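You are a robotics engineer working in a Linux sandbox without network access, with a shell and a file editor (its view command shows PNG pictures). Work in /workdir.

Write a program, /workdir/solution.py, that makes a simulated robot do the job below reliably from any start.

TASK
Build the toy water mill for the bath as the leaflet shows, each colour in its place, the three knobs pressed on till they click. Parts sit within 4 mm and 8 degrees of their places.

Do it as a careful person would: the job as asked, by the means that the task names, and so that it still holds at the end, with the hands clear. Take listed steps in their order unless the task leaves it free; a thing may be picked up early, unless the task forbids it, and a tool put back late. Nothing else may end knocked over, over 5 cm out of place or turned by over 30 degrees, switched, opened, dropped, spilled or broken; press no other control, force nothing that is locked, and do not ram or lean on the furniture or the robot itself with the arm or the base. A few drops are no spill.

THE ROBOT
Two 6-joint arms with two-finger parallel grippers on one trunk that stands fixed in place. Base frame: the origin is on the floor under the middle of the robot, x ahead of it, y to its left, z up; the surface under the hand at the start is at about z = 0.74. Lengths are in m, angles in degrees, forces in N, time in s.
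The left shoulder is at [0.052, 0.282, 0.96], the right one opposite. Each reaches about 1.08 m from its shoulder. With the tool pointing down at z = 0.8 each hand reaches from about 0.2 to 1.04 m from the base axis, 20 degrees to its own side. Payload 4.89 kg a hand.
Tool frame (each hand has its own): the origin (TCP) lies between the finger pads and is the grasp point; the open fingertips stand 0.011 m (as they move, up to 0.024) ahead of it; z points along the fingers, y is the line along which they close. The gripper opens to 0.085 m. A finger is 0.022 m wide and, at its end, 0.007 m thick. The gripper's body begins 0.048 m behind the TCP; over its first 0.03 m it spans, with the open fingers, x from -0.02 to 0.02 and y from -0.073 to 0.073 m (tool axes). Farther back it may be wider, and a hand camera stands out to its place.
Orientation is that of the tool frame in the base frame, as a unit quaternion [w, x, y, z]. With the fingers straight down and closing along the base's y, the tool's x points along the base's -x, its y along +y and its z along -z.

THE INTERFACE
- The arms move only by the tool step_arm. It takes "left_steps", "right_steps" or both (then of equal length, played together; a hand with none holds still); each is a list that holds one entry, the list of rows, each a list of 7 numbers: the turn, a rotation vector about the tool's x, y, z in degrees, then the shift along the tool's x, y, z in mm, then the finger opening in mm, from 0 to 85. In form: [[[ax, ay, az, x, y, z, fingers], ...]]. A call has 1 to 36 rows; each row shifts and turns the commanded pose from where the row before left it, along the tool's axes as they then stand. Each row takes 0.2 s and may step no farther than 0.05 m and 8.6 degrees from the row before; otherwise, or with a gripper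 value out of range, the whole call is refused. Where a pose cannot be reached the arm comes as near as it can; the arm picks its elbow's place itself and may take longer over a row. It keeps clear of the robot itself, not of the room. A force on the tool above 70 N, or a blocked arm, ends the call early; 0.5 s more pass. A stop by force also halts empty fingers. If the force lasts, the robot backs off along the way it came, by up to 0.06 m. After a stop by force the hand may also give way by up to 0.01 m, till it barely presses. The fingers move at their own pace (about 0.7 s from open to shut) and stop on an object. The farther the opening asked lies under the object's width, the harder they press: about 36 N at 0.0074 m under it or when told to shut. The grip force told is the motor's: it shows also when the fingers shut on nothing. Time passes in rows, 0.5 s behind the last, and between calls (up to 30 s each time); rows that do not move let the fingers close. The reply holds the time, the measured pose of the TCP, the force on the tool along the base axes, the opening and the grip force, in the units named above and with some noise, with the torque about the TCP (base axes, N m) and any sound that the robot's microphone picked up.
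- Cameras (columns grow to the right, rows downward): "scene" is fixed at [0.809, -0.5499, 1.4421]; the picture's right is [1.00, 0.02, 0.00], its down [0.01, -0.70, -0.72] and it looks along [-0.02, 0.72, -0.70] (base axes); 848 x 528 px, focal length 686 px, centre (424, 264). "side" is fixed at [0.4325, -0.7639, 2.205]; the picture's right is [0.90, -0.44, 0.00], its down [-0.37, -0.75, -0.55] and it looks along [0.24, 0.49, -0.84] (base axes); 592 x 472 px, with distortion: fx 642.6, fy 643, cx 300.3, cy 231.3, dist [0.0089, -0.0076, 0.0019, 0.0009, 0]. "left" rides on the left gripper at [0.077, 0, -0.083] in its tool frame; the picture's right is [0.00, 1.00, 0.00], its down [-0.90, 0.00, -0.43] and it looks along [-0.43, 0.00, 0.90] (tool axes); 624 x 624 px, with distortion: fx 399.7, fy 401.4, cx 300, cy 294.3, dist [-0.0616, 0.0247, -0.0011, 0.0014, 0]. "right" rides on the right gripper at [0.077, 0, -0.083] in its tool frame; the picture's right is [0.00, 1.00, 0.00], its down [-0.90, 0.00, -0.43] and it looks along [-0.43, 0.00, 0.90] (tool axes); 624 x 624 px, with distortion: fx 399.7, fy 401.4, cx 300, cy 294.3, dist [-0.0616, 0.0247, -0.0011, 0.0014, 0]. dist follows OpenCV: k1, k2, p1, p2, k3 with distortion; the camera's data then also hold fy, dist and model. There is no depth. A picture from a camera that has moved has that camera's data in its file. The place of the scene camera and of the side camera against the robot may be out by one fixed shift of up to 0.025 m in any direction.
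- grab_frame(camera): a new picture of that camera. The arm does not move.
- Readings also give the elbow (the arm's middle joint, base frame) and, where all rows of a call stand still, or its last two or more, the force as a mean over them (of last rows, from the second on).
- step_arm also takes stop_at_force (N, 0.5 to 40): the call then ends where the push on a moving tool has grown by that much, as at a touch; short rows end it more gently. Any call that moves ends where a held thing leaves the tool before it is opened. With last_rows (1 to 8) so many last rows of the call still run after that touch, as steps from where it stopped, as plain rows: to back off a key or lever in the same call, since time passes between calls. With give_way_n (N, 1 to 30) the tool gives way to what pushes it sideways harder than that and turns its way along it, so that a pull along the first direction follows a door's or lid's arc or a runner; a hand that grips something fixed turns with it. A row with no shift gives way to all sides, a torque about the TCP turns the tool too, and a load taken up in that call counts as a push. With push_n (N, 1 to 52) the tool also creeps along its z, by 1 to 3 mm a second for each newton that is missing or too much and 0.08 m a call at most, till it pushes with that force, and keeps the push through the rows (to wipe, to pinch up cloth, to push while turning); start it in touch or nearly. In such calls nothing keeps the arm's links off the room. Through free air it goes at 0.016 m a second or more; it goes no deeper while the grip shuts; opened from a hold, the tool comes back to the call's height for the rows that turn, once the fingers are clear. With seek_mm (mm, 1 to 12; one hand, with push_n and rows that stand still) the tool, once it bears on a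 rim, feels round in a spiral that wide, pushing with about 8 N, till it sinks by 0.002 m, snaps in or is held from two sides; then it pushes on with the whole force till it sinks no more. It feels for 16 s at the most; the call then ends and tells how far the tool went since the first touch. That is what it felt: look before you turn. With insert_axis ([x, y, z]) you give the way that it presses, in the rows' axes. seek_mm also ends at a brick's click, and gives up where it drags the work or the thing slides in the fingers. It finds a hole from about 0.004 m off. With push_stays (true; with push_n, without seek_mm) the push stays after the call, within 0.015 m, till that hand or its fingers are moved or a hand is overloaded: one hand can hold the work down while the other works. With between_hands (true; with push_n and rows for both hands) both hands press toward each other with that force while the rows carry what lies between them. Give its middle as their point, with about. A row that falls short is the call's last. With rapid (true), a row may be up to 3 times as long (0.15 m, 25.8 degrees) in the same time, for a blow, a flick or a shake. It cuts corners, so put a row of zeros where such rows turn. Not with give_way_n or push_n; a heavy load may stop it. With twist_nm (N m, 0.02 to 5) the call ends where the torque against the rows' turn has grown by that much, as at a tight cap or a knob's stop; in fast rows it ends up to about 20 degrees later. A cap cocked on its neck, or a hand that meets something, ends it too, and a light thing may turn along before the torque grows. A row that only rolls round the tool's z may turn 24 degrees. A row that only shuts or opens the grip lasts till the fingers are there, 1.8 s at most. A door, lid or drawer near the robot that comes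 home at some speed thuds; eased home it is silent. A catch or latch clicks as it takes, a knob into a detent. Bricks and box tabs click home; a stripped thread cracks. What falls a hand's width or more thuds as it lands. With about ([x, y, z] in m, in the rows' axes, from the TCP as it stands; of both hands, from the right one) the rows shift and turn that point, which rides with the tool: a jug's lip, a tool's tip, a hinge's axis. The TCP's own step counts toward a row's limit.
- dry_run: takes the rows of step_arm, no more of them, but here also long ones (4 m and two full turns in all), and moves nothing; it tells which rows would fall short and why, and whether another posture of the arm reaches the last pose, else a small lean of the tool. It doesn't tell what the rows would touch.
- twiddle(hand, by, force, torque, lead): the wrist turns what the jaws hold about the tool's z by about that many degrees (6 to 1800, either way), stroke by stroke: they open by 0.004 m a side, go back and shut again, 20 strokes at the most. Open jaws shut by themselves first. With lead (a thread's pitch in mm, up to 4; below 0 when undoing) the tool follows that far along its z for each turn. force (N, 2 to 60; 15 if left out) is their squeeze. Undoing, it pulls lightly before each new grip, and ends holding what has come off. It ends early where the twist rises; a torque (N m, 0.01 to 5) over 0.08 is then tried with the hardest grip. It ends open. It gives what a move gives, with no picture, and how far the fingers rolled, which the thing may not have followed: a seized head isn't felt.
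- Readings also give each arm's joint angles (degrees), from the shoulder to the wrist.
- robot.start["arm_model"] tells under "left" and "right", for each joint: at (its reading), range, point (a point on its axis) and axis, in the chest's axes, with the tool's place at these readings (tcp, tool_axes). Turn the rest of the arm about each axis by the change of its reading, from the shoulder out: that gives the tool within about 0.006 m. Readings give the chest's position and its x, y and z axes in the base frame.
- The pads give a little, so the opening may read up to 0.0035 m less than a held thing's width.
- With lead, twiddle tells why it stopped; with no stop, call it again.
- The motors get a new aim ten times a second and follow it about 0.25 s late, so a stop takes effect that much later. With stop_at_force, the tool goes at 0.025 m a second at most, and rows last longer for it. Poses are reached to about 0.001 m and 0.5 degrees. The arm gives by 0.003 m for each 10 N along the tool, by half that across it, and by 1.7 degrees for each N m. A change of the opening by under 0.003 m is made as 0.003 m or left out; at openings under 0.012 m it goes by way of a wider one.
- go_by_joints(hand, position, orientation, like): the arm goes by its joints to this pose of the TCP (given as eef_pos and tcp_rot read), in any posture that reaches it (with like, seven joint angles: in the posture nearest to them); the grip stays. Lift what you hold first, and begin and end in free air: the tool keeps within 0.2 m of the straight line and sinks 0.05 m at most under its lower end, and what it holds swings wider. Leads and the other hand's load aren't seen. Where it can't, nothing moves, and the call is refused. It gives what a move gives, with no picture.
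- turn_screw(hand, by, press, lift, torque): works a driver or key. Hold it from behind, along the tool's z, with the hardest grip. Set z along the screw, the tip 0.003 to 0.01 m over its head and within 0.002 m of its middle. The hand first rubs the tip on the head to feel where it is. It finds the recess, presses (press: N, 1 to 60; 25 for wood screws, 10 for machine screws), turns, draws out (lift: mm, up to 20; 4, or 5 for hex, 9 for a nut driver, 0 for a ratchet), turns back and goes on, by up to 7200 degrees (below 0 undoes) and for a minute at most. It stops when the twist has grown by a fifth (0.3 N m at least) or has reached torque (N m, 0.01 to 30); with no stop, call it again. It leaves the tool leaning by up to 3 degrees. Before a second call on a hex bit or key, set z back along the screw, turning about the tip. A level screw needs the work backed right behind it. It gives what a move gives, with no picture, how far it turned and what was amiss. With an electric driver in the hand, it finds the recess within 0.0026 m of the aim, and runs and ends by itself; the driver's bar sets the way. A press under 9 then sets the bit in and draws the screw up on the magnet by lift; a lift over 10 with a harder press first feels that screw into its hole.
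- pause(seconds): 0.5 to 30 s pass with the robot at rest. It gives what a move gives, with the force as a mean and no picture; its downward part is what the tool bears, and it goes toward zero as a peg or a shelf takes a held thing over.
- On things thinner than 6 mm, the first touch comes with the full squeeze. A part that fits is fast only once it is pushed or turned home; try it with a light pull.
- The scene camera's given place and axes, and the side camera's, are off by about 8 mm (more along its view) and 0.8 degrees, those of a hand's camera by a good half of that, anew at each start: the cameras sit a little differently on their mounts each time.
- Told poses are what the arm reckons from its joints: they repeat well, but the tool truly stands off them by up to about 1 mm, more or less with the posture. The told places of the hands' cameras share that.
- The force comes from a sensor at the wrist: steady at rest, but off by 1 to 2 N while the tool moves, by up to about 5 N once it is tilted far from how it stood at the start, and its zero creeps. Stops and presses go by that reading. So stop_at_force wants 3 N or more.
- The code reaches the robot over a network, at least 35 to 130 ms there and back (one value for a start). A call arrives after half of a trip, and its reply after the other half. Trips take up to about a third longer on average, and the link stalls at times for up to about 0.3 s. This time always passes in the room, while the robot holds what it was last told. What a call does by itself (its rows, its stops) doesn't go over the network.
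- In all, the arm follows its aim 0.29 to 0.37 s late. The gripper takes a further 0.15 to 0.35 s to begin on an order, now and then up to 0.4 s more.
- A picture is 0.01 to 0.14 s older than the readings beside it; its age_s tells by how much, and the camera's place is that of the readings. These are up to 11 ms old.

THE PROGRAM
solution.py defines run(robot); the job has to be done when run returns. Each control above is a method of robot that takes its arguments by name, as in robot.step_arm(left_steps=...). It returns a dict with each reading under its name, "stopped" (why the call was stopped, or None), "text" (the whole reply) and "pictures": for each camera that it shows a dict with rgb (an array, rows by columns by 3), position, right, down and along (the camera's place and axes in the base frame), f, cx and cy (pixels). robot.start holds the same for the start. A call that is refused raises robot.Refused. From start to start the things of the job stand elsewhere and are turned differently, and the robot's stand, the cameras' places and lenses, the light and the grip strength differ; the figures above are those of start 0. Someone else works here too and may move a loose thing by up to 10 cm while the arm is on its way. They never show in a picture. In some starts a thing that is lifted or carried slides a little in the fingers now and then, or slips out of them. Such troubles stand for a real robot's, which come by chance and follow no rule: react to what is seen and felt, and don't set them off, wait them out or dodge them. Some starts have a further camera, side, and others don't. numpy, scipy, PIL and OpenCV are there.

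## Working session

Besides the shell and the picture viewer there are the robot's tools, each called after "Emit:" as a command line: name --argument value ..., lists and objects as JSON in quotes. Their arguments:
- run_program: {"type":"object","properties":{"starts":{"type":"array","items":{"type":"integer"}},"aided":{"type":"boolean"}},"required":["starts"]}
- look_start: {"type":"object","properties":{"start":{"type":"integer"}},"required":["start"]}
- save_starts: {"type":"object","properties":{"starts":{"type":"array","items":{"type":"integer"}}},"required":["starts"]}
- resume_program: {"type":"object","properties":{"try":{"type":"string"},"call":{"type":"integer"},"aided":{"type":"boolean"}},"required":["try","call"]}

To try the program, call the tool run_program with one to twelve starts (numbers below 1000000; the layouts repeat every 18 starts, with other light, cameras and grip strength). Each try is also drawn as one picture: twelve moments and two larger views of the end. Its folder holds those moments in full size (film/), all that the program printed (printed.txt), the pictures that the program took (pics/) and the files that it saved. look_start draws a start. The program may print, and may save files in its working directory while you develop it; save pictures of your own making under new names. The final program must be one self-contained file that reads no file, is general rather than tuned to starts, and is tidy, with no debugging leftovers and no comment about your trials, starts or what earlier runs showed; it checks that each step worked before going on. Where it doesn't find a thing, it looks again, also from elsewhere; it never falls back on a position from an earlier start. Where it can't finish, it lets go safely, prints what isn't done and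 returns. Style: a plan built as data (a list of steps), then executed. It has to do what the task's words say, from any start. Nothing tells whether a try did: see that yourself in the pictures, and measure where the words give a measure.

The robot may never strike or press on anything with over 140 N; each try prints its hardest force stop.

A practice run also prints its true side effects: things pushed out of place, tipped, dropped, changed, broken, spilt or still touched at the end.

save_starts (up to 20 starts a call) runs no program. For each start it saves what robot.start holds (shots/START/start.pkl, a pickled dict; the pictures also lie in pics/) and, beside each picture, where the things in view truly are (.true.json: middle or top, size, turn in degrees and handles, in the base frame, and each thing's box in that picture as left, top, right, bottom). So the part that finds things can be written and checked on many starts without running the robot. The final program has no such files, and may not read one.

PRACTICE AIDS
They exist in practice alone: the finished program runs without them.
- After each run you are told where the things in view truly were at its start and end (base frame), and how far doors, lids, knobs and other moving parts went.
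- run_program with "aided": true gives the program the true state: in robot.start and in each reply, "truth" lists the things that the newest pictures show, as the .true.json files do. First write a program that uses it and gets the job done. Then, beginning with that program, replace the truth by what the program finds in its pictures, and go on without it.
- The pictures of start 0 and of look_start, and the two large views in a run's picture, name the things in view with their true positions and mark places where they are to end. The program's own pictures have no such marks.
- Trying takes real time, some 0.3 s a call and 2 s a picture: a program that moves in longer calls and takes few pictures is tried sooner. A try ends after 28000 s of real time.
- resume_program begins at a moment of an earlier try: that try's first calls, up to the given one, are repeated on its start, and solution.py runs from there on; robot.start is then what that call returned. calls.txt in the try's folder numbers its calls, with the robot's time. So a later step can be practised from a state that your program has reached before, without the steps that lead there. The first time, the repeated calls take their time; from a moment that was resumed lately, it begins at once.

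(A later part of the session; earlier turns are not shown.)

```bash
cd /workdir; sed -n 1,340p src/70_job.py
```

```text
# ---------------------------------------------------------------------------------------------
# What is known of the parts.
# ---------------------------------------------------------------------------------------------

# How far a pose may be off, as three shifts and three turns: of a part that has stayed where it was, of one at its
# place in the mill, of one about to be gripped, and of one that lies steady or has slid in the fingers (tool axes).
UNMOVED, SEATED = (0.8, 0.8, 0.3, 0.1, 0.1, 0.5), (1.5, 1.5, 1.5, 0.4, 0.4, 1.5)
BETWEEN_FINGERS = (1.5, 1.5, 0.4, 0.1, 0.1, 1.5)
STEADY, SLID = (0.7, 0.3, 0.7, 0.5, 0.7, 0.5), (1.5, 0.3, 2, 0.5, 4, 0.5)


class World:
    """The parts, loose or built in, and their poses; a lost part has none."""

    def __init__(self):
        self.leaflet, self.base = Part("leaflet"), Part("base")
        self.loose = [Part(kind) for kind in KINDS for step in PLAN if step.kind == kind]
        self.built = {"base": self.base}

    @property
    def known(self):
        return [part for part in [self.leaflet, *self.built.values(), *self.loose] if part.pose is not None]

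    @property
    def lost(self):
        return [part for part in self.loose if part.pose is None]

    def terrain(self, without=None, floor=TRAVEL_FLOOR):
        return Terrain([part for part in self.known if part is not without], floor)

    def neighbours(self, part, place):
        """The loose parts that may be in a hand's way at this part or at its place, the nearest first."""
        near = KDTree(np.vstack([part.points(4), Part(part.kind, place).points(4)])[:, :2])
        gaps = {other: np.min(near.query(points[:, :2])[0] - 0.6 * (points[:, 2] - TABLE))
                for other in self.loose if other is not part and other.pose is not None for points in [other.points(4)]}
        return sorted((other for other in gaps if gaps[other] < 15), key=gaps.get)

    def follow(self, part, views):
        """Updates a part's pose from the pictures; tells whether it is still about there."""
        fit = fit_part(part, part.settled(part.pose), views, self.known, ON_TABLE, (14, 7, 3, 2.5))
        there = confirmed(part, fit, views, self.known)
        if there:
            part.pose = fit.pose
        return there

    def find_site(self, views):
        """Looks for the base and the leaflet, unless they are known; tells whether both now are."""
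        base, leaflet = self.base, self.leaflet
        if base.pose is None:
            fit = find(base, views, self.known)
            base.pose = fit and max(fit.pose, turned_round(base, fit.pose), key=partial(buoy_peg_relief, views))
        if base.pose is not None and leaflet.pose is None:
            leaflet.pose = find_leaflet(leaflet, base, views)
        return leaflet.pose is not None

    def fit_base(self, pose, views):
        """The base's fit near a pose, with all that stands on it; None unless the pictures pin it down there."""
        for _ in range(3):
            change = pose @ inverse(self.base.pose)
            others = [Part(part.kind, change @ part.pose) if part in self.built.values() else part
                      for part in self.known if part is not self.base]
            fit = fit_part(self.base, pose, views, others, ON_TABLE, (14, 7, 3, 2.5))
            if mismatch(self.base.shape, fit.pose, pose) < 2:
                return fit if fit.spread[:2].max() < 1 and confirmed(self.base, fit, views, others) else None
            pose = self.base.laid(fit.pose)
        return None

    def base_guesses(self, views):
        """Where the base may have been moved to, going by it and by the bridges that stand on it."""
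        beside = [part for part in self.known if part not in self.built.values()]
        for name in self.built.keys() & {"base", "long bridge", "short bridge"}:
            deck, (x, y, z) = self.built[name], PLACES[name]
            for pose in lying_guesses(deck, views, beside, shift(z=z)):
                pose = pose if pose[:, 0] @ self.base.pose[:, 0] > 0 else turned_round(deck, pose)
                yield pose @ shift(-x, -y, -z)

    def follow_base(self, views):
        """Updates the pose of the base and of all that stands on it, and looks for it if it has been moved."""
        base, old = self.base, self.base.laid(self.base.pose)
        fit = fit_part(base, old, views, self.known, UNMOVED, (6, 3, 2.5))
        if fit.support < 0.7:
            fits = filter(None, (self.fit_base(pose, views) for pose in [old, *self.base_guesses(views)]))
            elsewhere = max(fits, key=lambda fit: fit.count, default=None)
            if elsewhere and elsewhere.count > 1.3 * fit.count and elsewhere.support > 1.2 * fit.support:
                fit = elsewhere
            elif not self.mill_shows(views):
                raise Mishap("the mill isn't where it was")
        change = fit.pose @ inverse(base.pose)
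        for part in self.built.values():
            part.pose = change @ part.pose

    def mill_shows(self, views):
        """Whether the pictures show as much of the mill's outlines as they should."""
        fits = [fit_part(part, part.pose, views, self.known, UNMOVED, (4, 2.5)) for part in self.built.values()]
        return sum(fit.count for fit in fits) + 6 > 0.35 * sum(fit.expected for fit in fits)

    def search(self, part, views, fallen):
        """Looks for a part in the pictures; tells whether it was found."""
        hints = [self.place_of(step) for step in PLAN if step.kind == part.kind and self.is_open(step)]
        if part.pose is not None:
            hints, part.pose = [part.pose], None
        fit = find(part, views, self.known, fallen, hints)
        part.pose = fit and fit.pose
        return fit is not None

    def is_open(self, step):
        return step.name not in self.built and self.is_borne(step)

    def is_borne(self, step):
        return all(name in self.built for name in step.on)

    def place_of(self, step, views=()):
        """Where the step's part belongs, going by the parts that take it as the pictures show them."""
        place = self.base.pose @ shift(*step.place)
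        spots, offsets = [], []
        for name in step.on:
            support = self.built[name]
            nominal = self.base.pose @ shift(*PLACES[name])
            spot = apply(nominal, (0, 0, support.mesh.high[2])) if support.shape.turned else place[:3, 3]
            if views and support is not self.base:
                freedom = 1, 1, 0.2, 0.3, 0.3, 0.3
                support.pose = fit_part(support, support.pose, views, self.known, freedom, (6, 3, 2.5)).pose
            twin = min(support.pose @ support.shape.twins, key=lambda pose: norm((pose - nominal)[:3, :3].ravel()))
            spots.append(spot)
            offsets.append((apply(twin @ inverse(nominal), spot) - spot) * [1, 1, 0])
        centre, offset = np.mean(spots, 0), np.mean(offsets, 0)
        levers = (spots - centre) * [1, 1, 0]
        yaw = np.degrees(np.cross(levers, offsets)[:, 2].sum() / (np.sum(levers ** 2) + 1))
        return moved(place, np.r_[offset, yaw * Z], centre)

    def seen_in_place(self, step, views):
        """Whether the pictures show the step's part at its place."""
        part, place = self.built[step.name], self.place_of(step)
        axis, spins = np.array(part.shape.axis), range(0, 90, 15) if part.shape.spins else [0]
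        freedom = SEATED + 10 * part.shape.spins * np.r_[0, 0, 0, axis]
        fits = [fit_part(part, place @ turn(axis, spin), views, self.known, freedom, (8, 4, 2.5), place[:3, :3])
                for spin in spins]
        fit = max(fits, key=lambda fit: fit.support * fit.count)
        there = fit.support > 0.45 if fit.expected >= 15 else coverage(part, fit.pose, views, self.known) > 0.6
        there = there and Part(part.kind, fit.pose).is_at(place)
        if there:
            part.pose = fit.pose
        return there

    def build_in(self, step, part):
        self.loose.remove(part)
        self.built[step.name] = part

    def take_back(self, step):
        part = self.built.pop(step.name)
        self.loose.append(part)
        part.pose = None


# ---------------------------------------------------------------------------------------------
# The job.
# ---------------------------------------------------------------------------------------------

def stance(x, y, z, yaw=0, lean=0):
    return shift(x, y, z) @ turn(Z, yaw) @ turn(Y, -lean) @ DOWN


# Tool poses and finger openings from which the hands' cameras see the kit, and then the table's far corners.
LOOKOUTS = {"left": [(stance(710, 170, 990), 85), (stance(810, 190, 1020, -25, 22), 45),
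                     (stance(810, 390, 1020, 25, 22), 85), (stance(700, 430, 990), 45)],
            "right": [(stance(700, -130, 990), 85), (stance(810, -150, 1020, -15, 22), 45),
                      (stance(800, -30, 1020, 30, 22), 85)]}
FAR_LOOKOUTS = {"left": [(stance(720, 620, 1000), 85), (stance(830, 560, 1010, 30, 25), 45),
                         (stance(900, 380, 1000, -90, 10), 85)],
                "right": [(stance(700, -400, 1000), 85), (stance(840, -340, 1010, -20, 25), 45),
                          (stance(900, -90, 1000, 90, 10), 85)]}
PARKING = {"left": stance(520, 500, 1040), "right": stance(520, -480, 1040)}
ATTEMPTS, REGRASPS = 10, 4
# Where to aim, from a part's place, on each try to lower it home.
NUDGES = [(0, 0), (0, 0), (1.5, 0), (-1.5, 0), (0, 1.5), (0, -1.5)]
HARDEST_PRESS = 52.0


@dataclass
class Hold:
    """A part in a hand: its pose in the tool frame, where it was taken, and whether the camera shows it so."""
    arm: Arm
    part: Part
    grip: Grip
    pose: np.ndarray
    origin: np.ndarray
    seen: bool = True

    @property
    def sag(self):
        """How much lower than thought the part may hang."""
        return 0 if self.seen else 30

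    def tool_for(self, pose):
        return pose @ inverse(self.pose)


def centred(pose, grip):
    """A part's pose in the tool frame once the pads have closed on it."""
    middle, across = apply(pose, grip.middle), pose[:3, :3] @ grip.across
    square = step_between(np.eye(4), swing(across, Y))[3:]
    return moved(pose, np.r_[0, -middle[1], 0, square], middle)


class Builder:
    """Carries out the steps of the plan."""

    def __init__(self, robot):
        self.arms, self.world = [Arm(robot, side) for side in LOOKOUTS], World()
        self.troubles = Mishap, robot.Refused
        self.hold, self.calibrated, self.clicked = None, set(), set()
        self.failed_tools, self.failures = [], Counter()

    # Moving

    def held_by(self, arm):
        return self.hold if self.hold and self.hold.arm is arm else None

    def cargo(self, arm, opening):
        """Points on the hand and on what it holds, in the tool frame."""
        points, hold = hand_points(round(opening)), self.held_by(arm)
        if not hold:
            return points
        return np.vstack([points, apply(hold.pose, hold.part.mesh.surface(6)[0]) - hold.sag * arm.aim[2, :3]])

    def terrain(self, arm):
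        """What the hand has to keep clear of. It goes low only with a part, and only if all others are in sight."""
        low = self.held_by(arm) and self.world.lost == [self.hold.part]
        return self.world.terrain(floor=CARRY_FLOOR if low else TRAVEL_FLOOR)

    def go(self, arm, waypoints, **options):
        """A move that has to come to its end."""
        arrived = arm.move(waypoints, **options)
        self.check_hold(arm)
        if not arrived:
            raise Mishap(f"the {arm.side} hand was stopped on its way")

    def check_hold(self, arm):
        hold = self.held_by(arm)
        if hold and arm.width < arm.opening + 1.2:
            self.hold = None
            raise Mishap(f"the {hold.part.kind} slipped out of the fingers")

    def travel(self, arm, goal, opening=None):
        """Takes the hand through free air to as near over the goal as that allows, the other one out of its way."""
        for other in self.arms:
            if other is not arm:
                self.park(other)
        self.fly(arm, goal, opening)

    def park(self, arm):
        if norm((arm.aim - PARKING[arm.side])[:3, 3]) > 5:
            self.fly(arm, PARKING[arm.side], None)

    def fly(self, arm, goal, opening):
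        self.lift(arm)
        terrain, cargo = self.terrain(arm), self.cargo(arm, max(arm.width, opening or 0))
        way = route(arm, terrain.clear_of(goal, cargo), terrain, cargo, low=bool(self.held_by(arm)))
        self.go(arm, way, stride=32, opening=opening)
        arm.trust_readings()

    def lift(self, arm):
        rise = self.terrain(arm).travel_rise(apply(arm.aim, self.cargo(arm, arm.width)))
        if rise > 5:
            self.go(arm, [raised(arm.aim, rise * share) for share in (0.03, 0.08, 0.16, 0.3, 0.5, 0.75, 1)])

    def descend(self, arm, tool):
        """Squares the hand up over a pose and brings it straight down there, minding any touch."""
        over = raised(tool, max(arm.aim[2, 3] - tool[2, 3] - 5, 0))
        arrived = arm.move([over, tool], stop_at_force=6)
        self.check_hold(arm)
        if not arrived and arm.pose[2, 3] > tool[2, 3] + 2:
            self.failed_tools.append(tool)
            raise Mishap(f"the {arm.side} hand met something on its way down")
        if not arrived:
            self.go(arm, [raised(tool, arm.pose[2, 3] + 0.7 - tool[2, 3])])

    def feel_down(self, arm, tool):
        """Lowers the hand slowly till it touches, or to a little under the pose; gives how far over it that is."""
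        arm.move([raised(tool, -2)], stride=1.5, stop_at_force=5)
        self.check_hold(arm)
        return arm.pose[2, 3] - tool[2, 3]

    # Seeing

    def look(self, arm):
        """A picture from the hand, which also updates how a part lies in its fingers."""
        view, hold = arm.look(), self.held_by(arm)
        if hold:
            view.carried = Part(hold.part.kind, view.tool @ hold.pose)
            self.follow_held(view)
        return view

    def look_from(self, lookouts):
        """Takes pictures from the lookouts that can be reached."""
        views = []
        for arm in self.arms:
            for pose, opening in lookouts[arm.side]:
                with suppress(Mishap):
                    self.travel(arm, pose, opening)
                    views.append(self.look(arm))
        return views

    def calibrate(self, views):
        """Calibrates the cameras that still need it; tells whether both are now good."""
        for arm in self.arms:
            own = [view for view in views if view.arm is arm]
            if own and arm not in self.calibrated:
                balance_colours(arm, own)
                if calibrate_mount(arm, own) > 0.6:
                    self.calibrated.add(arm)
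        return len(self.calibrated) == len(self.arms)

    def inspect(self, point):
        """Close, slanting pictures of a point from three sides."""
        arms, views = self.arms if point[1] > -40 else self.arms[::-1], []
        for yaws in ((0,), (115, 80, 50), (-115, -80, -50)):
            for yaw, arm, lean in itertools.product(yaws, arms, (25, 12, 0)):
                pose = stance(*point, yaw, lean) @ shift(2 * (25 - lean), 0, -120)
                if arm.reaches(self.world.terrain().clear_of(pose, hand_points(85))):
                    with suppress(Mishap):
                        self.travel(arm, pose, 85)
                        views.append(self.look(arm))
                        break
        return views

    def survey(self):
        """Looks over the table with both hands, and finds anew whatever isn't where it was."""
        world, views = self.world, self.look_from(LOOKOUTS)
        first = world.base.pose is None
        if not (self.calibrate(views) and world.find_site(views)):
            views += self.look_from(FAR_LOOKOUTS)
            if not self.calibrate(views):
                raise Mishap("a hand's camera doesn't show its fingers clearly")
            world.find_site(views)
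        if world.base.pose is None:
            raise Mishap("the base isn't seen")
        world.follow_base(views)
```

```bash
cd /workdir; sed -n 340,660p src/70_job.py
```

```text
        world.follow_base(views)
        self.verify([step for step in PLAN if step.name in world.built], views)
        for part in world.loose:
            if part.pose is not None and not world.follow(part, views):
                part.pose = None
        if first:
            for part in world.lost:
                world.search(part, views, fallen=False)
        for part in world.lost:
            self.track_down(part, views)
        if world.lost:
            views += self.look_from(FAR_LOOKOUTS) + self.inspect(world.base.middle)
        for part in world.lost:
            self.track_down(part, views)

    def verify(self, steps, views):
        """Takes back the steps whose parts aren't seen at their places, neither in these pictures nor from close by."""
        world = self.world
        for step in steps:
            if not world.is_borne(step) or not (world.seen_in_place(step, views) or world.seen_in_place(
                    step, self.inspect(world.built[step.name].middle))):
                world.take_back(step)
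                self.clicked.discard(step.name)

    def track_down(self, part, views):
        """Finds a part that may have fallen and sees from close by how it lies. Pictures of a false find join views."""
        world = self.world
        for _ in range(2):
            close = world.search(part, views, fallen=True) and self.inspect(part.middle)
            if not close:
                return
            if world.search(part, close, fallen=True):
                part.pose = part.settled(knob_pose(part, close, world.known) if part.shape is KNOB else part.pose)
                return
            views += close

    def follow_held(self, view):
        """Checks how the part lies in the fingers: as it did, or slid down."""
        part, others = view.carried, self.world.known

        def refit(drop, freedom):
            return fit_part(part, raised(part.pose, -drop), [view], others, freedom, (7, 3.5, 2.5), view.tool[:3, :3])

        steady = refit(0, STEADY)
        slid = max((refit(drop, SLID) for drop in (0, 3, 6, 9, 13)), key=lambda fit: fit.count)
        fit = slid if slid.count > 1.12 * steady.count + 3 and slid.support > steady.support + 0.05 else steady
        if fit.support > 0.38:
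            part.pose, self.hold.pose = fit.pose, inverse(view.tool) @ fit.pose
        self.hold.seen = fit.support > 0.38 or coverage(part, part.pose, [view], others) > 0.8

    # Handling

    def planner(self, part):
        part.pose = part.settled(part.pose)
        return Planner(self.arms, part, self.world.terrain(part), self.failed_tools)

    def take(self, part, carry):
        """Grasps a loose part."""
        world, arm, grasp, width = self.world, carry.arm, carry.grasp, carry.grasp.grip.width
        planned = part.pose = part.pose @ carry.start_twin
        self.travel(arm, planned @ grasp.tool, width + 2 * TAKE_GAP)
        if not world.follow(part, [self.look(arm)]) or mismatch(part.shape, part.pose, planned) > 8:
            self.failed_tools.append(planned @ grasp.tool)
            part.pose = None
            raise Mishap(f"the {part.kind} isn't where it was")
        self.descend(arm, part.settled(part.pose) @ grasp.tool)
        view = self.look(arm)
        fit, part.pose = fit_part(part, part.settled(part.pose), [view], world.known, BETWEEN_FINGERS), None
        if fit.support < 0.3 and fit.expected > 20:
            raise Mishap(f"the {part.kind} isn't between the fingers")
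        arm.grip(width - 6.5)
        if abs(arm.width - width) > 3.5:
            self.failed_tools.append(arm.pose)
            arm.grip(width + 2 * TAKE_GAP)
            raise Mishap(f"the fingers missed the {part.kind}")
        self.hold = Hold(arm, part, grasp.grip, centred(inverse(view.tool) @ fit.pose, grasp.grip), fit.pose)

    def release(self):
        hold, self.hold = self.hold, None
        hold.part.pose = hold.arm.pose @ hold.pose
        hold.arm.grip(hold.grip.width + 2 * RELEASE_GAP)

    def put_down(self, pose):
        """Sets the held part on the table."""
        hold, arm = self.hold, self.hold.arm
        self.travel(arm, hold.tool_for(pose))
        self.look(arm)
        self.descend(arm, raised(hold.tool_for(pose), 9 + hold.sag))
        self.feel_down(arm, hold.tool_for(pose))
        self.release()
        self.lift(arm)

    def transfer(self, part, carry):
        """Takes a part to a stopover."""
        self.take(part, carry)
        self.put_down(carry.stop.release @ carry.end_twin)
        part.pose = carry.stop.rest

    def shove(self, part):
        """Pushes a part along with shut fingertips, after which it has to be found anew."""
        shove = self.planner(part).best_shove()
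        if shove:
            arm, end = shove.arm, shift(*shove.way) @ shove.start
            self.travel(arm, shove.start, 0)
            self.descend(arm, shove.start)
            self.failed_tools.append(shove.start)
            arm.move([end], stride=3, stop_at_force=8)
            self.go(arm, [shift(*-shove.way / 10) @ arm.aim])
            self.lift(arm)
        part.pose = None

    def make_way(self, part, place):
        """Sets aside a part that hems this one or its place in; if there is none, shoves this one."""
        for other in self.world.neighbours(part, place):
            carry = self.planner(other).aside()
            if carry:
                self.transfer(other, carry)
                return
        self.shove(part)

    def hover(self, arm, goal, opening=None):
        """Brings the hand over a pose that depends on where the mill stands, and gives its picture from there."""
        for _ in range(3):
            tool = goal()
            self.travel(arm, tool, opening)
            view = self.look(arm)
            self.world.follow_base([view])
            if norm((goal() - tool)[:3, 3]) < 12:
                return view
        raise Mishap("the mill doesn't stay where it is")

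    def insert(self, step, twin):
        """Brings the held part to its place and lowers it till it sits."""
        world, hold, arm = self.world, self.hold, self.hold.arm

        def goal(*views):
            return hold.tool_for(world.place_of(step, views) @ twin)

        overview = self.hover(arm, goal)
        tool = goal(overview)
        depth = world.terrain().overlaps(apply(world.place_of(step), hold.part.mesh.surface(2)[0]), 4)[0]
        for nudge in NUDGES:
            self.descend(arm, raised(tool, depth + 10))
            arm.trust_readings()
            views = [overview, self.look(arm)]
            world.follow_base(views[1:])
            before, tool = tool, goal(*views)
            if not hold.seen or norm((tool - before)[:2, 3]) > 10:
                raise Mishap(f"the {step.name} isn't seen over its place")
            aimed = shift(*nudge) @ tool
            self.go(arm, [raised(aimed, depth + 4)], stride=4)
            short = self.feel_down(arm, aimed)
            if short < (4.5 if step.clicks else 2.5):
                return
            self.go(arm, [raised(arm.aim, depth + 10 - short)], stride=6)
        raise Mishap(f"the {step.name} doesn't go into its place")

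    def press(self, step):
        """Presses a knob down with shut fingertips till it clicks."""
        world, knob = self.world, self.world.built[step.name]
        knob.pose = world.place_of(step)
        arm, tip = pressing_stance(self.arms, knob, world.terrain(knob))
        self.hover(arm, lambda: knob.pose @ tip, 0)
        for nudge in NUDGES[1:]:
            if self.bear_down(arm, shift(*nudge) @ knob.pose @ tip):
                self.clicked.add(step.name)
                return
        raise Mishap(f"the {step.name} didn't click")

    def bear_down(self, arm, tool):
        """Touches down at a pose, pushes harder and harder, and lets up; tells whether a click was heard."""
        clicks = arm.clicks
        self.descend(arm, raised(tool, 7))
        self.feel_down(arm, tool)
        touch = arm.aim
        for depth in range(5, 45, 5):
            if arm.clicks > clicks or arm.force[2] > HARDEST_PRESS:
                break
            arm.move([raised(touch, -depth)], stride=2.5)
        self.go(arm, [raised(touch, 8)], stride=5)
        return arm.clicks > clicks

    def free_hand(self):
        """Sets down what the hand still holds, if it can be where it was taken, to be looked at anew."""
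        hold, terrain = self.hold, self.world.terrain()
        part, spots = hold.part, free_spots(terrain, hold.part.mesh.radius, 4)
        middle = apply(hold.origin, part.mesh.middle)
        for pose in [hold.origin] + [part.laid(shift(*spot - middle) @ hold.origin) for spot in spots]:
            if self.hold and terrain.overlaps(apply(pose, part.mesh.surface(4)[0]), 0)[0] < 5:
                with suppress(Mishap):
                    self.put_down(pose)
        part.pose = None
        if self.hold:
            raise Mishap(f"there is no room to set the {part.kind} down")

    # The steps

    def choose(self, step):
        """The loose part to use for a step: the one that lies nearest to its place."""
        place = self.world.place_of(step)
        parts = [part for part in self.world.loose if part.kind == step.kind and part.pose is not None]
        if not parts:
            raise Mishap(f"no {step.kind} is found")
        return min(parts, key=lambda part: norm(part.middle - place[:3, 3]))

    def add(self, step):
        """Takes a part to its place, by way of the table if one grasp won't do, and lets it go there."""
        world, part = self.world, self.choose(step)
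        for _ in range(REGRASPS):
            place = world.place_of(step)
            if part.is_at(place):
                world.build_in(step, part)
                return
            end = Stop(place, place)
            carry = self.planner(part).first_leg(end)
            if not carry:
                self.make_way(part, place)
                raise Mishap(f"the {part.kind} couldn't be grasped as it lay")
            if carry.stop is end:
                break
            self.transfer(part, carry)
        else:
            raise Mishap(f"the {part.kind} can't be turned the right way")
        self.take(part, carry)
        clicks = carry.arm.clicks
        try:
            self.insert(step, carry.end_twin)
        except Mishap:
            if self.hold:
                self.failed_tools.append(self.hold.tool_for(place @ carry.end_twin))
            raise
        self.release()
        world.build_in(step, part)
        if carry.arm.clicks > clicks:
            self.clicked.add(step.name)
        self.check(step, carry.arm)

    def check(self, step, arm):
        """Makes sure that a part is at its place now that the hand has left it."""
        self.lift(arm)
        views = [self.look(arm)]
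        self.world.follow_base(views)
        self.verify([step], views)
        if step.name not in self.world.built:
            raise Mishap(f"the {step.name} isn't seen at its place")

    def is_done(self, step):
        return step.name in self.world.built and (not step.clicks or step.name in self.clicked)

    def perform(self, step):
        if step.name not in self.world.built:
            self.add(step)
        if not self.is_done(step):
            self.press(step)

    def next_step(self):
        """The first step that isn't done; None if there is none, or if it has failed too often."""
        step = next((step for step in PLAN if not self.is_done(step)), None)
        return step if self.failures[step] < ATTEMPTS else None

    def build(self):
        """Works through the plan. After any trouble, and at the end, it looks everything over."""
        in_doubt = True
        while self.next_step():
            try:
                if self.hold:
                    self.free_hand()
                if in_doubt:
                    self.survey()
                in_doubt = False
                self.perform(self.next_step())
                if not self.next_step():
                    in_doubt = True
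                    self.verify(PLAN, self.inspect(self.world.built["long bridge"].middle))
            except self.troubles as trouble:
                print(f"Trouble: {trouble}")
                self.failures[self.next_step()] += 1
                in_doubt = True

    def let_go(self):
        """Lowers what the hand still holds till it rests on something, and opens the fingers."""
        arm = self.hold.arm
        arm.move([raised(arm.aim, TABLE - arm.aim[2, 3])], stop_at_force=5)
        self.release()

    def finish(self):
        for action in (self.free_hand, self.let_go):
            with suppress(*self.troubles):
                if self.hold:
                    action()
        for arm in self.arms:
            with suppress(*self.troubles):
                self.park(arm)


def run(robot):
    builder = Builder(robot)
    try:
        builder.build()
    finally:
        builder.finish()
    missing = [step.name for step in PLAN if not builder.is_done(step)]
    print("Not done: " + ", ".join(missing) if missing else "The water mill is built.")
```

```bash
cd /workdir; cat dev/h_log.py dev/rp.py dev/c1.py dev/c2.py dev/c3.py dev/w6.py dev/summ.py dev/ed.py; ls runs/018_start36 /tmp/*.pkl
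```

```text
# development harness: logs everything to out.txt / log.pkl
import pickle, sys, time, traceback, builtins
np.set_printoptions(precision=2, suppress=True, linewidth=250)
_OUT = open('out.txt', 'w', buffering=1); _LOG = []; _S = dict(calls=0, truth=None, b=None, t=0, seen={})
def _p(*a): builtins.print(*a, file=_OUT)
def print(*a): builtins.print(*a); _p('PRINT', *a)
_NAMES={'water mill base':'base','long mill bridge':'long bridge','short mill bridge':'short bridge','mill spinner':'spinner','mill sieve':'sieve','toy buoy':'buoy'}
def _kind(t): return _NAMES.get(t['name']) or t['name'].replace(' mill','').replace(' paddle','')
def _true(kind, mid):
    th=[t for t in (_S['truth'] or []) if _kind(t)==kind]
    if not th: return ''
    t=min(th,key=lambda t:norm(np.array(t['centre'])*1000-mid)); return 'true-est %s tilt %s yaw %s'%(np.array(t['centre'])*1000-mid,t['tilt'],t['yaw'])
class _Robot:
    def __init__(s, r): s.r=r; s.start=r.start; s.Refused=r.Refused
    def step_arm(s, **k):
        r=s.r.step_arm(**k); _S['calls']+=1; side='left' if 'left_steps' in k else 'right'; _S['t']=r['time_s']
        _LOG.append(('step',k,{a:b for a,b in r.items() if a not in ('pictures','truth')}))
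        extra=[l for l in r['text'].split('\n') if not l.startswith(('time_s','left_','right_','chest','truth')) and 'joints allow' not in l]
        _p('  #%d t%.0f %s n%d %s'%(_S['calls'],r['time_s'],side[0],len(k[side+'_steps'][0]),k.get('stop_at_force','')),np.array(r[side+'_eef_pos'])*1000,'F',r.get(side+'_mean force') or r[side+'_wrist_force'],'w %.1f'%(1000*r[side+'_grip_width']),' '.join(extra)[:230].replace("the force on the tool changed by as much as was asked; the commanded pose now lies on the row's line, as far along as the tool got",'TOUCH'))
        return r
    def grab_frame(s, **k):
        r=s.r.grab_frame(**k); _S['calls']+=1; _S['truth']=r.get('truth')
        if isinstance(_S['truth'],dict): _S['truth']=_S['truth'].get('things')
        _LOG.append(('grab',k,{'pictures':{c:{a:(b if a!='rgb' else cv2.imencode('.png',b)[1]) for a,b in p.items()} for c,p in r['pictures'].items()},'truth':_S['truth']}))
        _p('  #%d LOOK'%_S['calls'],k['camera'],'pic',sum(l[0]=='grab' for l in _LOG)-1,*[l for l in r['text'].split('\n') if 'heard' in l])
        b=_S['b']
        for t in _S['truth'] or []:
            kd=_kind(t); ps=[p for p in b.world.known if p.kind==kd]
            if ps and not (b.hold and b.hold.part.kind==kd):
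                d=min(norm(p.middle-np.array(t['centre'])*1000) for p in ps)
                if d>6 and _S['seen'].get(kd)!=round(d/5): _S['seen'][kd]=round(d/5); _p('    OFF',kd,'%.0f'%d,t['centre'],t['tilt'],t['yaw'])
        return r
_fh=Builder.follow_held
def _follow_held(self,view):
    p0=view.carried.pose; _depth[0]+=1; _fh(self,view); _depth[0]-=1; c=view.carried; d=step_between(p0,c.pose); d[:3]=c.middle-apply(p0,c.mesh.middle)
    f=_fit(c,c.pose,[view],self.world.known,STEADY,(2.5,)); _p('    SLID' if norm(d[:3])>2 or norm(d[3:])>2 else '    held',c.kind,'%d/%d'%(f.count,f.expected),'d',d,_true(c.kind,c.middle))
Builder.follow_held=_follow_held
_fit=fit_part; _depth=[0]
def fit_part(part,pose,views,others,freedom,*a):
    f=_fit(part,pose,views,others,freedom,*a)
    if not _depth[0]:
        mid=apply(f.pose,part.mesh.middle); d=step_between(pose,f.pose); d[:3]=mid-apply(pose,part.mesh.middle)
        _p('    fit',part.kind,'v%d'%len(views),'%d/%d'%(f.count,f.expected),'cov %.2f'%coverage(part,f.pose,views,others),'at',mid.round(1),'d',d,_true(part.kind,mid))
    return f
_find=find
def find(part,views,*a):
    t=time.time(); _depth[0]+=1; f=_find(part,views,*a); _depth[0]-=1
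    _p('    find',part.kind,f and ('%d/%d'%(f.count,f.expected),apply(f.pose,part.mesh.middle).round(1),f.pose[2,:3],_true(part.kind,apply(f.pose,part.mesh.middle))),'%.1fs'%(time.time()-t)); return f
_sip=World.seen_in_place
def _seen(self,step,views):
    _depth[0]+=1; r=_sip(self,step,views); _depth[0]-=1; p=self.built[step.name]; f=_fit(p,p.pose,views,self.known,STEADY,(2.5,)); pl=self.place_of(step)
    _p('    check',step.name,r,'v%d %d/%d cov %.2f'%(len(views),f.count,f.expected,coverage(p,p.pose,views,self.known)),'off',p.middle-apply(pl,p.mesh.middle),_true(p.kind,p.middle)); return r
World.seen_in_place=_seen
def _wrap(name,show=lambda *a,**k:''):
    f=getattr(Builder,name)
    def g(self,*a,**k):
        _S['b']=self; _p(name.upper(),show(*a,**k),'real %.0f'%(time.time()-_S['t0'])); return f(self,*a,**k)
    setattr(Builder,name,g)
_perf=Builder.perform
def _perform(self,step):
    if not self.hold:
        w=self.world
        _ST[_S['calls']]=dict(arms=[(a.mount,a.gain,a.table_warmth,a.aim,a.opening) for a in self.arms],loose=[(p.kind,p.pose) for p in w.loose],built={n:(p.kind,p.pose) for n,p in w.built.items()},leaflet=w.leaflet.pose,clicked=set(self.clicked),start={k:v for k,v in self.arms[0].robot.start.items() if k not in ('pictures','truth')})
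        pickle.dump(_ST,open('states.pkl','wb')); pickle.dump((self.arms[0].robot.start,_LOG),open('log.pkl','wb'))
    return _perf(self,step)
_ST={}; Builder.perform=_perform
def _lean(T): return '%.0f/%.0f'%(np.degrees(np.arcsin(-T[2,0])),wrapped(heading(T[:,1])-90))
_wrap('perform',lambda s:'%s call %d'%(s.name,_S['calls'])); _wrap('take',lambda p,c:'%s %s cost %.1f w %.0f bite %s %s>%s'%(p.kind,c.arm.side,c.cost,c.grasp.grip.width,c.grasp.bite,_lean(p.pose@c.start_twin@c.grasp.tool),_lean(c.stop.release@c.end_twin@c.grasp.tool)))
for _n in 'make_way shove insert press release survey put_down inspect track_down'.split(): _wrap(_n)
_move=Arm.move
def _mv(self,w,*a,**k):
    ok=_move(self,w,*a,**k); _OUT.seek(_OUT.tell()-1); _p(' g-p',step_between(self.pose,w[-1])[:3].round(1)); return ok
Arm.move=_mv
_run=run
def run(robot):
    _S['t0']=time.time()
    try:
        if 'arm_model' not in robot.start or robot.start['time_s']>1:
            d,c=open('/workdir/dev/resume.txt').read().split(); st=pickle.load(open('/workdir/runs/%s/states.pkl'%d,'rb'))[int(c)]; _S['calls']=int(c)
            r=_Robot(robot); r.start={**st['start'],**{k:v for k,v in robot.start.items() if k!='arm_model'}}; _init=Builder.__init__; _sv=Builder.survey
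            def init(self,robot):
                _init(self,robot); self.calibrated=set(self.arms); w=self.world; self.clicked=st['clicked']
                for a,(a.mount,a.gain,a.table_warmth,a.aim,a.opening) in zip(self.arms,st['arms']): pass
                w.loose=[Part(*e) for e in st['loose']]; w.built={n:Part(*e) for n,e in st['built'].items()}; w.base=w.built['base']; w.leaflet.pose=st['leaflet']
            def sv(self): Builder.survey=_sv
            Builder.__init__=init; Builder.survey=sv; _run(r)
        else: _run(_Robot(robot))
    except Exception: _p(traceback.format_exc()); builtins.print(traceback.format_exc()[-700:])
    pickle.dump((robot.start,_LOG),open('log.pkl','wb')); builtins.print('real %.0f'%(time.time()-_S['t0']))
# replay helper: views of a logged run
from sv import *
class Run:
    def __init__(s,name):
        s.dir='/workdir/runs/'+[d for d in sorted(os.listdir('/workdir/runs')) if d.startswith(name)][0]
        s.start,s.log=pickle.load(open(s.dir+'/log.pkl','rb'))
        s.arms={k:Arm(NS(start=s.start),k) for k in ('left','right')}; s.V=[]; s.T=[]; s.at=[]
        for i,(kind,k,r) in enumerate(s.log):
            if kind=='step':
                for a in s.arms.values(): a.read(r)
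            elif kind=='grab':
                c=k['camera']; a=s.arms[c]; p=dict(r['pictures'][c]); p['rgb']=cv2.imdecode(p['rgb'],1)
                a.robot=NS(grab_frame=lambda camera,p=p:{'pictures':{camera:p},'text':''}); s.V.append(a.look()); s.T.append(r['truth']); s.at.append(i+1)
    def calib(s,groups=((0,1,2,3),(4,5,6))):
        for g in groups:
            vs=[s.V[i] for i in g]; balance_colours(vs[0].arm,vs); q=calibrate_mount(vs[0].arm,vs)
        return s
    def parts(s,i):
        o=[]
        for t in s.T[i] or []:
            k=kind_of(t['name'])
            if k in KINDS:
                p=Part(k); R=turn(Z,t['yaw']); p.pose=shift(*np.array(t['centre'])*1000)@R@shift(*-p.mesh.middle); p.tilt=t['tilt']; o.append(p)
        return o
    def img(s,i): return np.ascontiguousarray(s.V[i].rgb[...,::-1])
def draw(img,view,part,pose,others=(),col=(255,0,255),scale=1):
    pts=outline(part,pose,view,others)[0]
    for u,v in view.project(pts): cv2.circle(img,(int(((u+.5)*scale-.5)*16),int(((v+.5)*scale-.5)*16)),14,col,-1,cv2.LINE_AA,4)
    return img
def overlay(v,p,pose,others,box=None,scale=2):
    img=cv2.resize(np.uint8(np.clip(v.image[...,::-1],0,1)**0.6*255),None,fx=scale,fy=scale,interpolation=cv2.INTER_CUBIC)
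    pts,out,bk=outline(p,pose,v,others); _,g,c=measure_edges(v,p.colour,2.5,pts,out,bk); px=v.project(pts)
    for (u,w),gg,cc in zip(px,g,c): cv2.circle(img,(int(((u+.5)*scale-.5)*16),int(((w+.5)*scale-.5)*16)),20,(0,255,0) if cc>.2 and abs(gg)<1.5 else (0,0,255) if cc>.2 else (255,0,255),-1,cv2.LINE_AA,4)
    if box is None:
        c=v.project(apply(pose,p.mesh.middle)).astype(int); box=(max(c[1]-150,0),max(c[0]-110,0),300,220)
    return img[box[0]*scale:(box[0]+box[2])*scale,box[1]*scale:(box[1]+box[3])*scale]
def world_at(R,call):
    s=pickle.load(open(R.dir+'/states.pkl','rb'))[call]
    w=World(); w.leaflet.pose=s['leaflet'];w.loose=[Part(*e) for e in s['loose']]; w.built={n:Part(*e) for n,e in s['built'].items()}; w.base=w.built['base']; return w
from rp import *
import glob
# per view and part: pixels of the part (raw balanced rgb) for colour statistics
out=[]
names=[os.path.basename(d) for d in sorted(glob.glob('../runs/01[1-4]_*'))]
for nm in names[int(sys.argv[1])::2]:
    try: R=Run(nm+'' ) if not nm.endswith('start1') else None
    except Exception as e: print(nm,e); continue
    R.calib(); st=pickle.load(open(R.dir+'/states.pkl','rb')); calls=sorted(st)
    lines=open(R.dir+'/out.txt').read()
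    for c in calls:
        w=world_at(R,c)
        idx=[i for i,a in enumerate(R.at) if a>c][:2]
        if c==calls[0]: idx=list(range(7))+idx
        if 'FORCED' in lines and c>0:
            # call numbers drift after forced drops
            first=lines.index('FORCED'); import re
            n=int(re.findall(r'#(\d+)',lines[:first])[-1])
            if c>n-8: break
        for i in idx:
            v=R.V[i]
            for p in w.known:
                if p.kind=='leaflet': continue
                points,col=p.mesh.surface(3); points=apply(p.pose,points[col]); eye,px=v.camera[:3,3],v.project(points); ins=v.shows(px,2)
                if ins.sum()<30: continue
                rays,depth=unit(points[ins]-eye),norm(points[ins]-eye)
                free=p.mesh.cast(p.pose,eye,rays)[0]>depth-0.5
                for mesh,place in v.hand+[(o.mesh,o.pose) for o in w.known if o is not p]:
                    free[free]=mesh.cast(place,eye,rays[free])[0]>depth[free]+0.5
                if free.sum()<30: continue
                q=px[ins][free]; q=q[np.random.permutation(len(q))[:300]]
                out.append((nm,v.arm.side,i,p.kind,float(depth.mean()),np.stack([sample(ch,q[None])[0] for ch in v.hsv]+[sample(v.colour(p.colour),q[None])[0]],1)))
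            v.maps={}; v.__dict__.pop('image',None); v.__dict__.pop('hsv',None); v.__dict__.pop('tint',None)
    print(nm,len(out),flush=True)
pickle.dump(out,open('/tmp/col%s.pkl'%sys.argv[1],'wb'))
from lib import *
import pickle
D=pickle.load(open('/tmp/col0.pkl','rb'))+pickle.load(open('/tmp/col1.pkl','rb'))
from collections import defaultdict
by=defaultdict(list)
for d in D: by[KINDS[d[3]][0]].append(d)
for c,ds in by.items():
    cov=np.array([d[5][:,3].mean() for d in ds]); print(c,len(ds),'cov pct 1,3,10,50',np.percentile(cov,[1,3,10,50]).round(2))
# scatter: hue vs value and sat vs value, per colour
cols=['red','pink','purple','orange','yellow','green','teal','blue']
bgr=dict(red=(0,0,255),pink=(200,120,255),purple=(200,0,130),orange=(0,140,255),yellow=(0,200,200),green=(0,160,0),teal=(160,160,0),blue=(255,60,0),white=(120,120,120))
img=np.full((1000,1500,3),255,np.uint8)
for c in cols:
    for d in by[c]:
        a=d[5]; 
        if a[:,3].mean()<0.12: continue
        for k,(lo,hi) in enumerate([(0.12,0.3),(0.3,0.55),(0.55,0.8),(0.8,2)]):
            m=(a[:,2]>=lo)&(a[:,2]<hi)
            if m.sum()<25: continue
            h=np.median(wrapped(a[m,0]-HUES[c][0][0]))+HUES[c][0][0]; s=np.median(a[m,1])
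            cv2.circle(img,(int(((h+150)%360)*4),int(k*250+245-s*240)),2,bgr[c],-1)
for h in range(0,360,10):
    x=int(((h+150)%360)*4); cv2.line(img,(x,0),(x,999),(230,230,230) if h%30 else (180,180,180),1)
    if h%30==0: cv2.putText(img,str(h),(x,12),0,.4,(0,0,0))
for k in range(4):
    for s in np.arange(0,1,.2): y=int(k*250+245-s*240); cv2.line(img,(0,y),(1499,y),(220,220,220) if s else (0,0,0),1)
cv2.imwrite('/workdir/view/a.png',img)
from lib import *
import pickle
from collections import defaultdict
D=pickle.load(open('/tmp/col0.pkl','rb'))+pickle.load(open('/tmp/col1.pkl','rb'))
by=defaultdict(list)
for d in D:
    v=View.__new__(View); v.maps={}; v.hsv=[d[5][:,k][None] for k in range(3)]
    by[KINDS[d[3]][0]].append((v.colour('pink').mean(),d[5][:,3].mean()))
for c,x in by.items():
    x=np.array(x); print(c,'pink share pct',np.percentile(x[:,0],[1,3,10,50,90,97,99]).round(2))
from w4 import *
for n in list(S):
    e=S.pop(n)
    if str(n) not in sys.argv[1:]: continue
    V=prep(e); w=World(); t=time.time(); ok=w.find_site(V); w.follow_base(V)
    for p in w.lost: w.search(p,V,False)
    out=[]
    for p in [w.leaflet,w.base]+w.loose:
        if p.pose is None: out.append(p.kind+' LOST'); continue
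        d=min([mismatch(p.shape,p.pose,q) if not p.shape.turned else norm((p.pose-q)[:3,3]) for k,q in e['parts'] if k==p.kind] or [999])
        if d>0.6: out.append('%s %.1f'%(p.kind,d))
    sup=['%.2f'%fit_part(p,p.pose,V,w.known,UNMOVED,(2.5,)).support for p in w.loose if p.colour=='white' and p.pose is not None]
    print(n,ok,w.leaflet.pose[:2,3],sup,out,'%.0fs'%(time.time()-t),flush=True)
# summary of runs: per insertion the number of tries and the stop heights
import sys,re,glob
for d in sorted(sum((glob.glob('/workdir/runs/%s*'%a) for a in sys.argv[1:]),[])):
    out=[]; name=None; ins=False
    for l in open(d+'/out.txt'):
        if l.startswith('PERFORM'): name=''.join(w[0] for w in l.split(' call')[0].split()[1:-1])+l.split(' call')[0].split()[-1][:3]
        elif l.startswith('INSERT'): ins=True; out.append([name])
        elif l.startswith(('RELEASE','PRINT','PUT_DOWN')):
            ins=False
            if l.startswith('PUT_DOWN'): out.append(['[put]'])
            if l.startswith('PRINT') and 'is built' not in l: out.append(['\n   !'+l[6:].strip()[:90]+'\n  '])
        elif l.startswith(('SHOVE','MAKE_WAY')): out.append([l.split()[0]])
        elif l.startswith('FORCED'): out.append(['\n  DROP'+l[11:].split(' row')[0]])
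        elif l.startswith('   at '): out.append([l.strip()])
        elif 'SLID' in l: out.append(['[slid %s]'%' '.join(l.split('d [')[1].split(']')[0].split()[2::2])]) if not ins else out[-1].append('[slid %s]'%' '.join(l.split('d [')[1].split(']')[0].split()[2::2]))
        elif 'heard' in l: out.append(['<%s>'%l.split('heard: ')[1].split()[0]]) if not ins else out[-1].append('<%s>'%l.split('heard: ')[1].split()[0])
        elif ins and re.search(r' n\d+ 5 ',l) and 'g-p' in l:
            out[-1].append('%.1f'%(-2-float(l.split('g-p [')[1].split(']')[0].split()[2])))
    print(d.split('/')[-1],' '.join(e[0]+(':'+','.join(e[1:]) if e[1:] else '') for e in out))
def sub(f,pairs):
    f='/workdir/'+(f if '.' in f else 'src/'+f+'.py'); s=open(f).read()
    for a,b in pairs:
        assert s.count(a)==1,(f,a,s.count(a))
        s=s.replace(a,b)
    open(f,'w').write(s)
def between(f,a,b,new):
    f='/workdir/'+(f if '.' in f else 'src/'+f+'.py'); s=open(f).read(); i=s.index(a); j=s.index(b,i+1) if b else len(s)
    open(f,'w').write(s[:i]+new+s[j:])
/tmp/col0.pkl
/tmp/col1.pkl
/tmp/hsv.pkl
/tmp/knobs.pkl
/tmp/surveys.pkl
/tmp/wk.pkl

runs/018_start36:
calls.txt
film
film.png
pics
printed.txt
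solution.py
```

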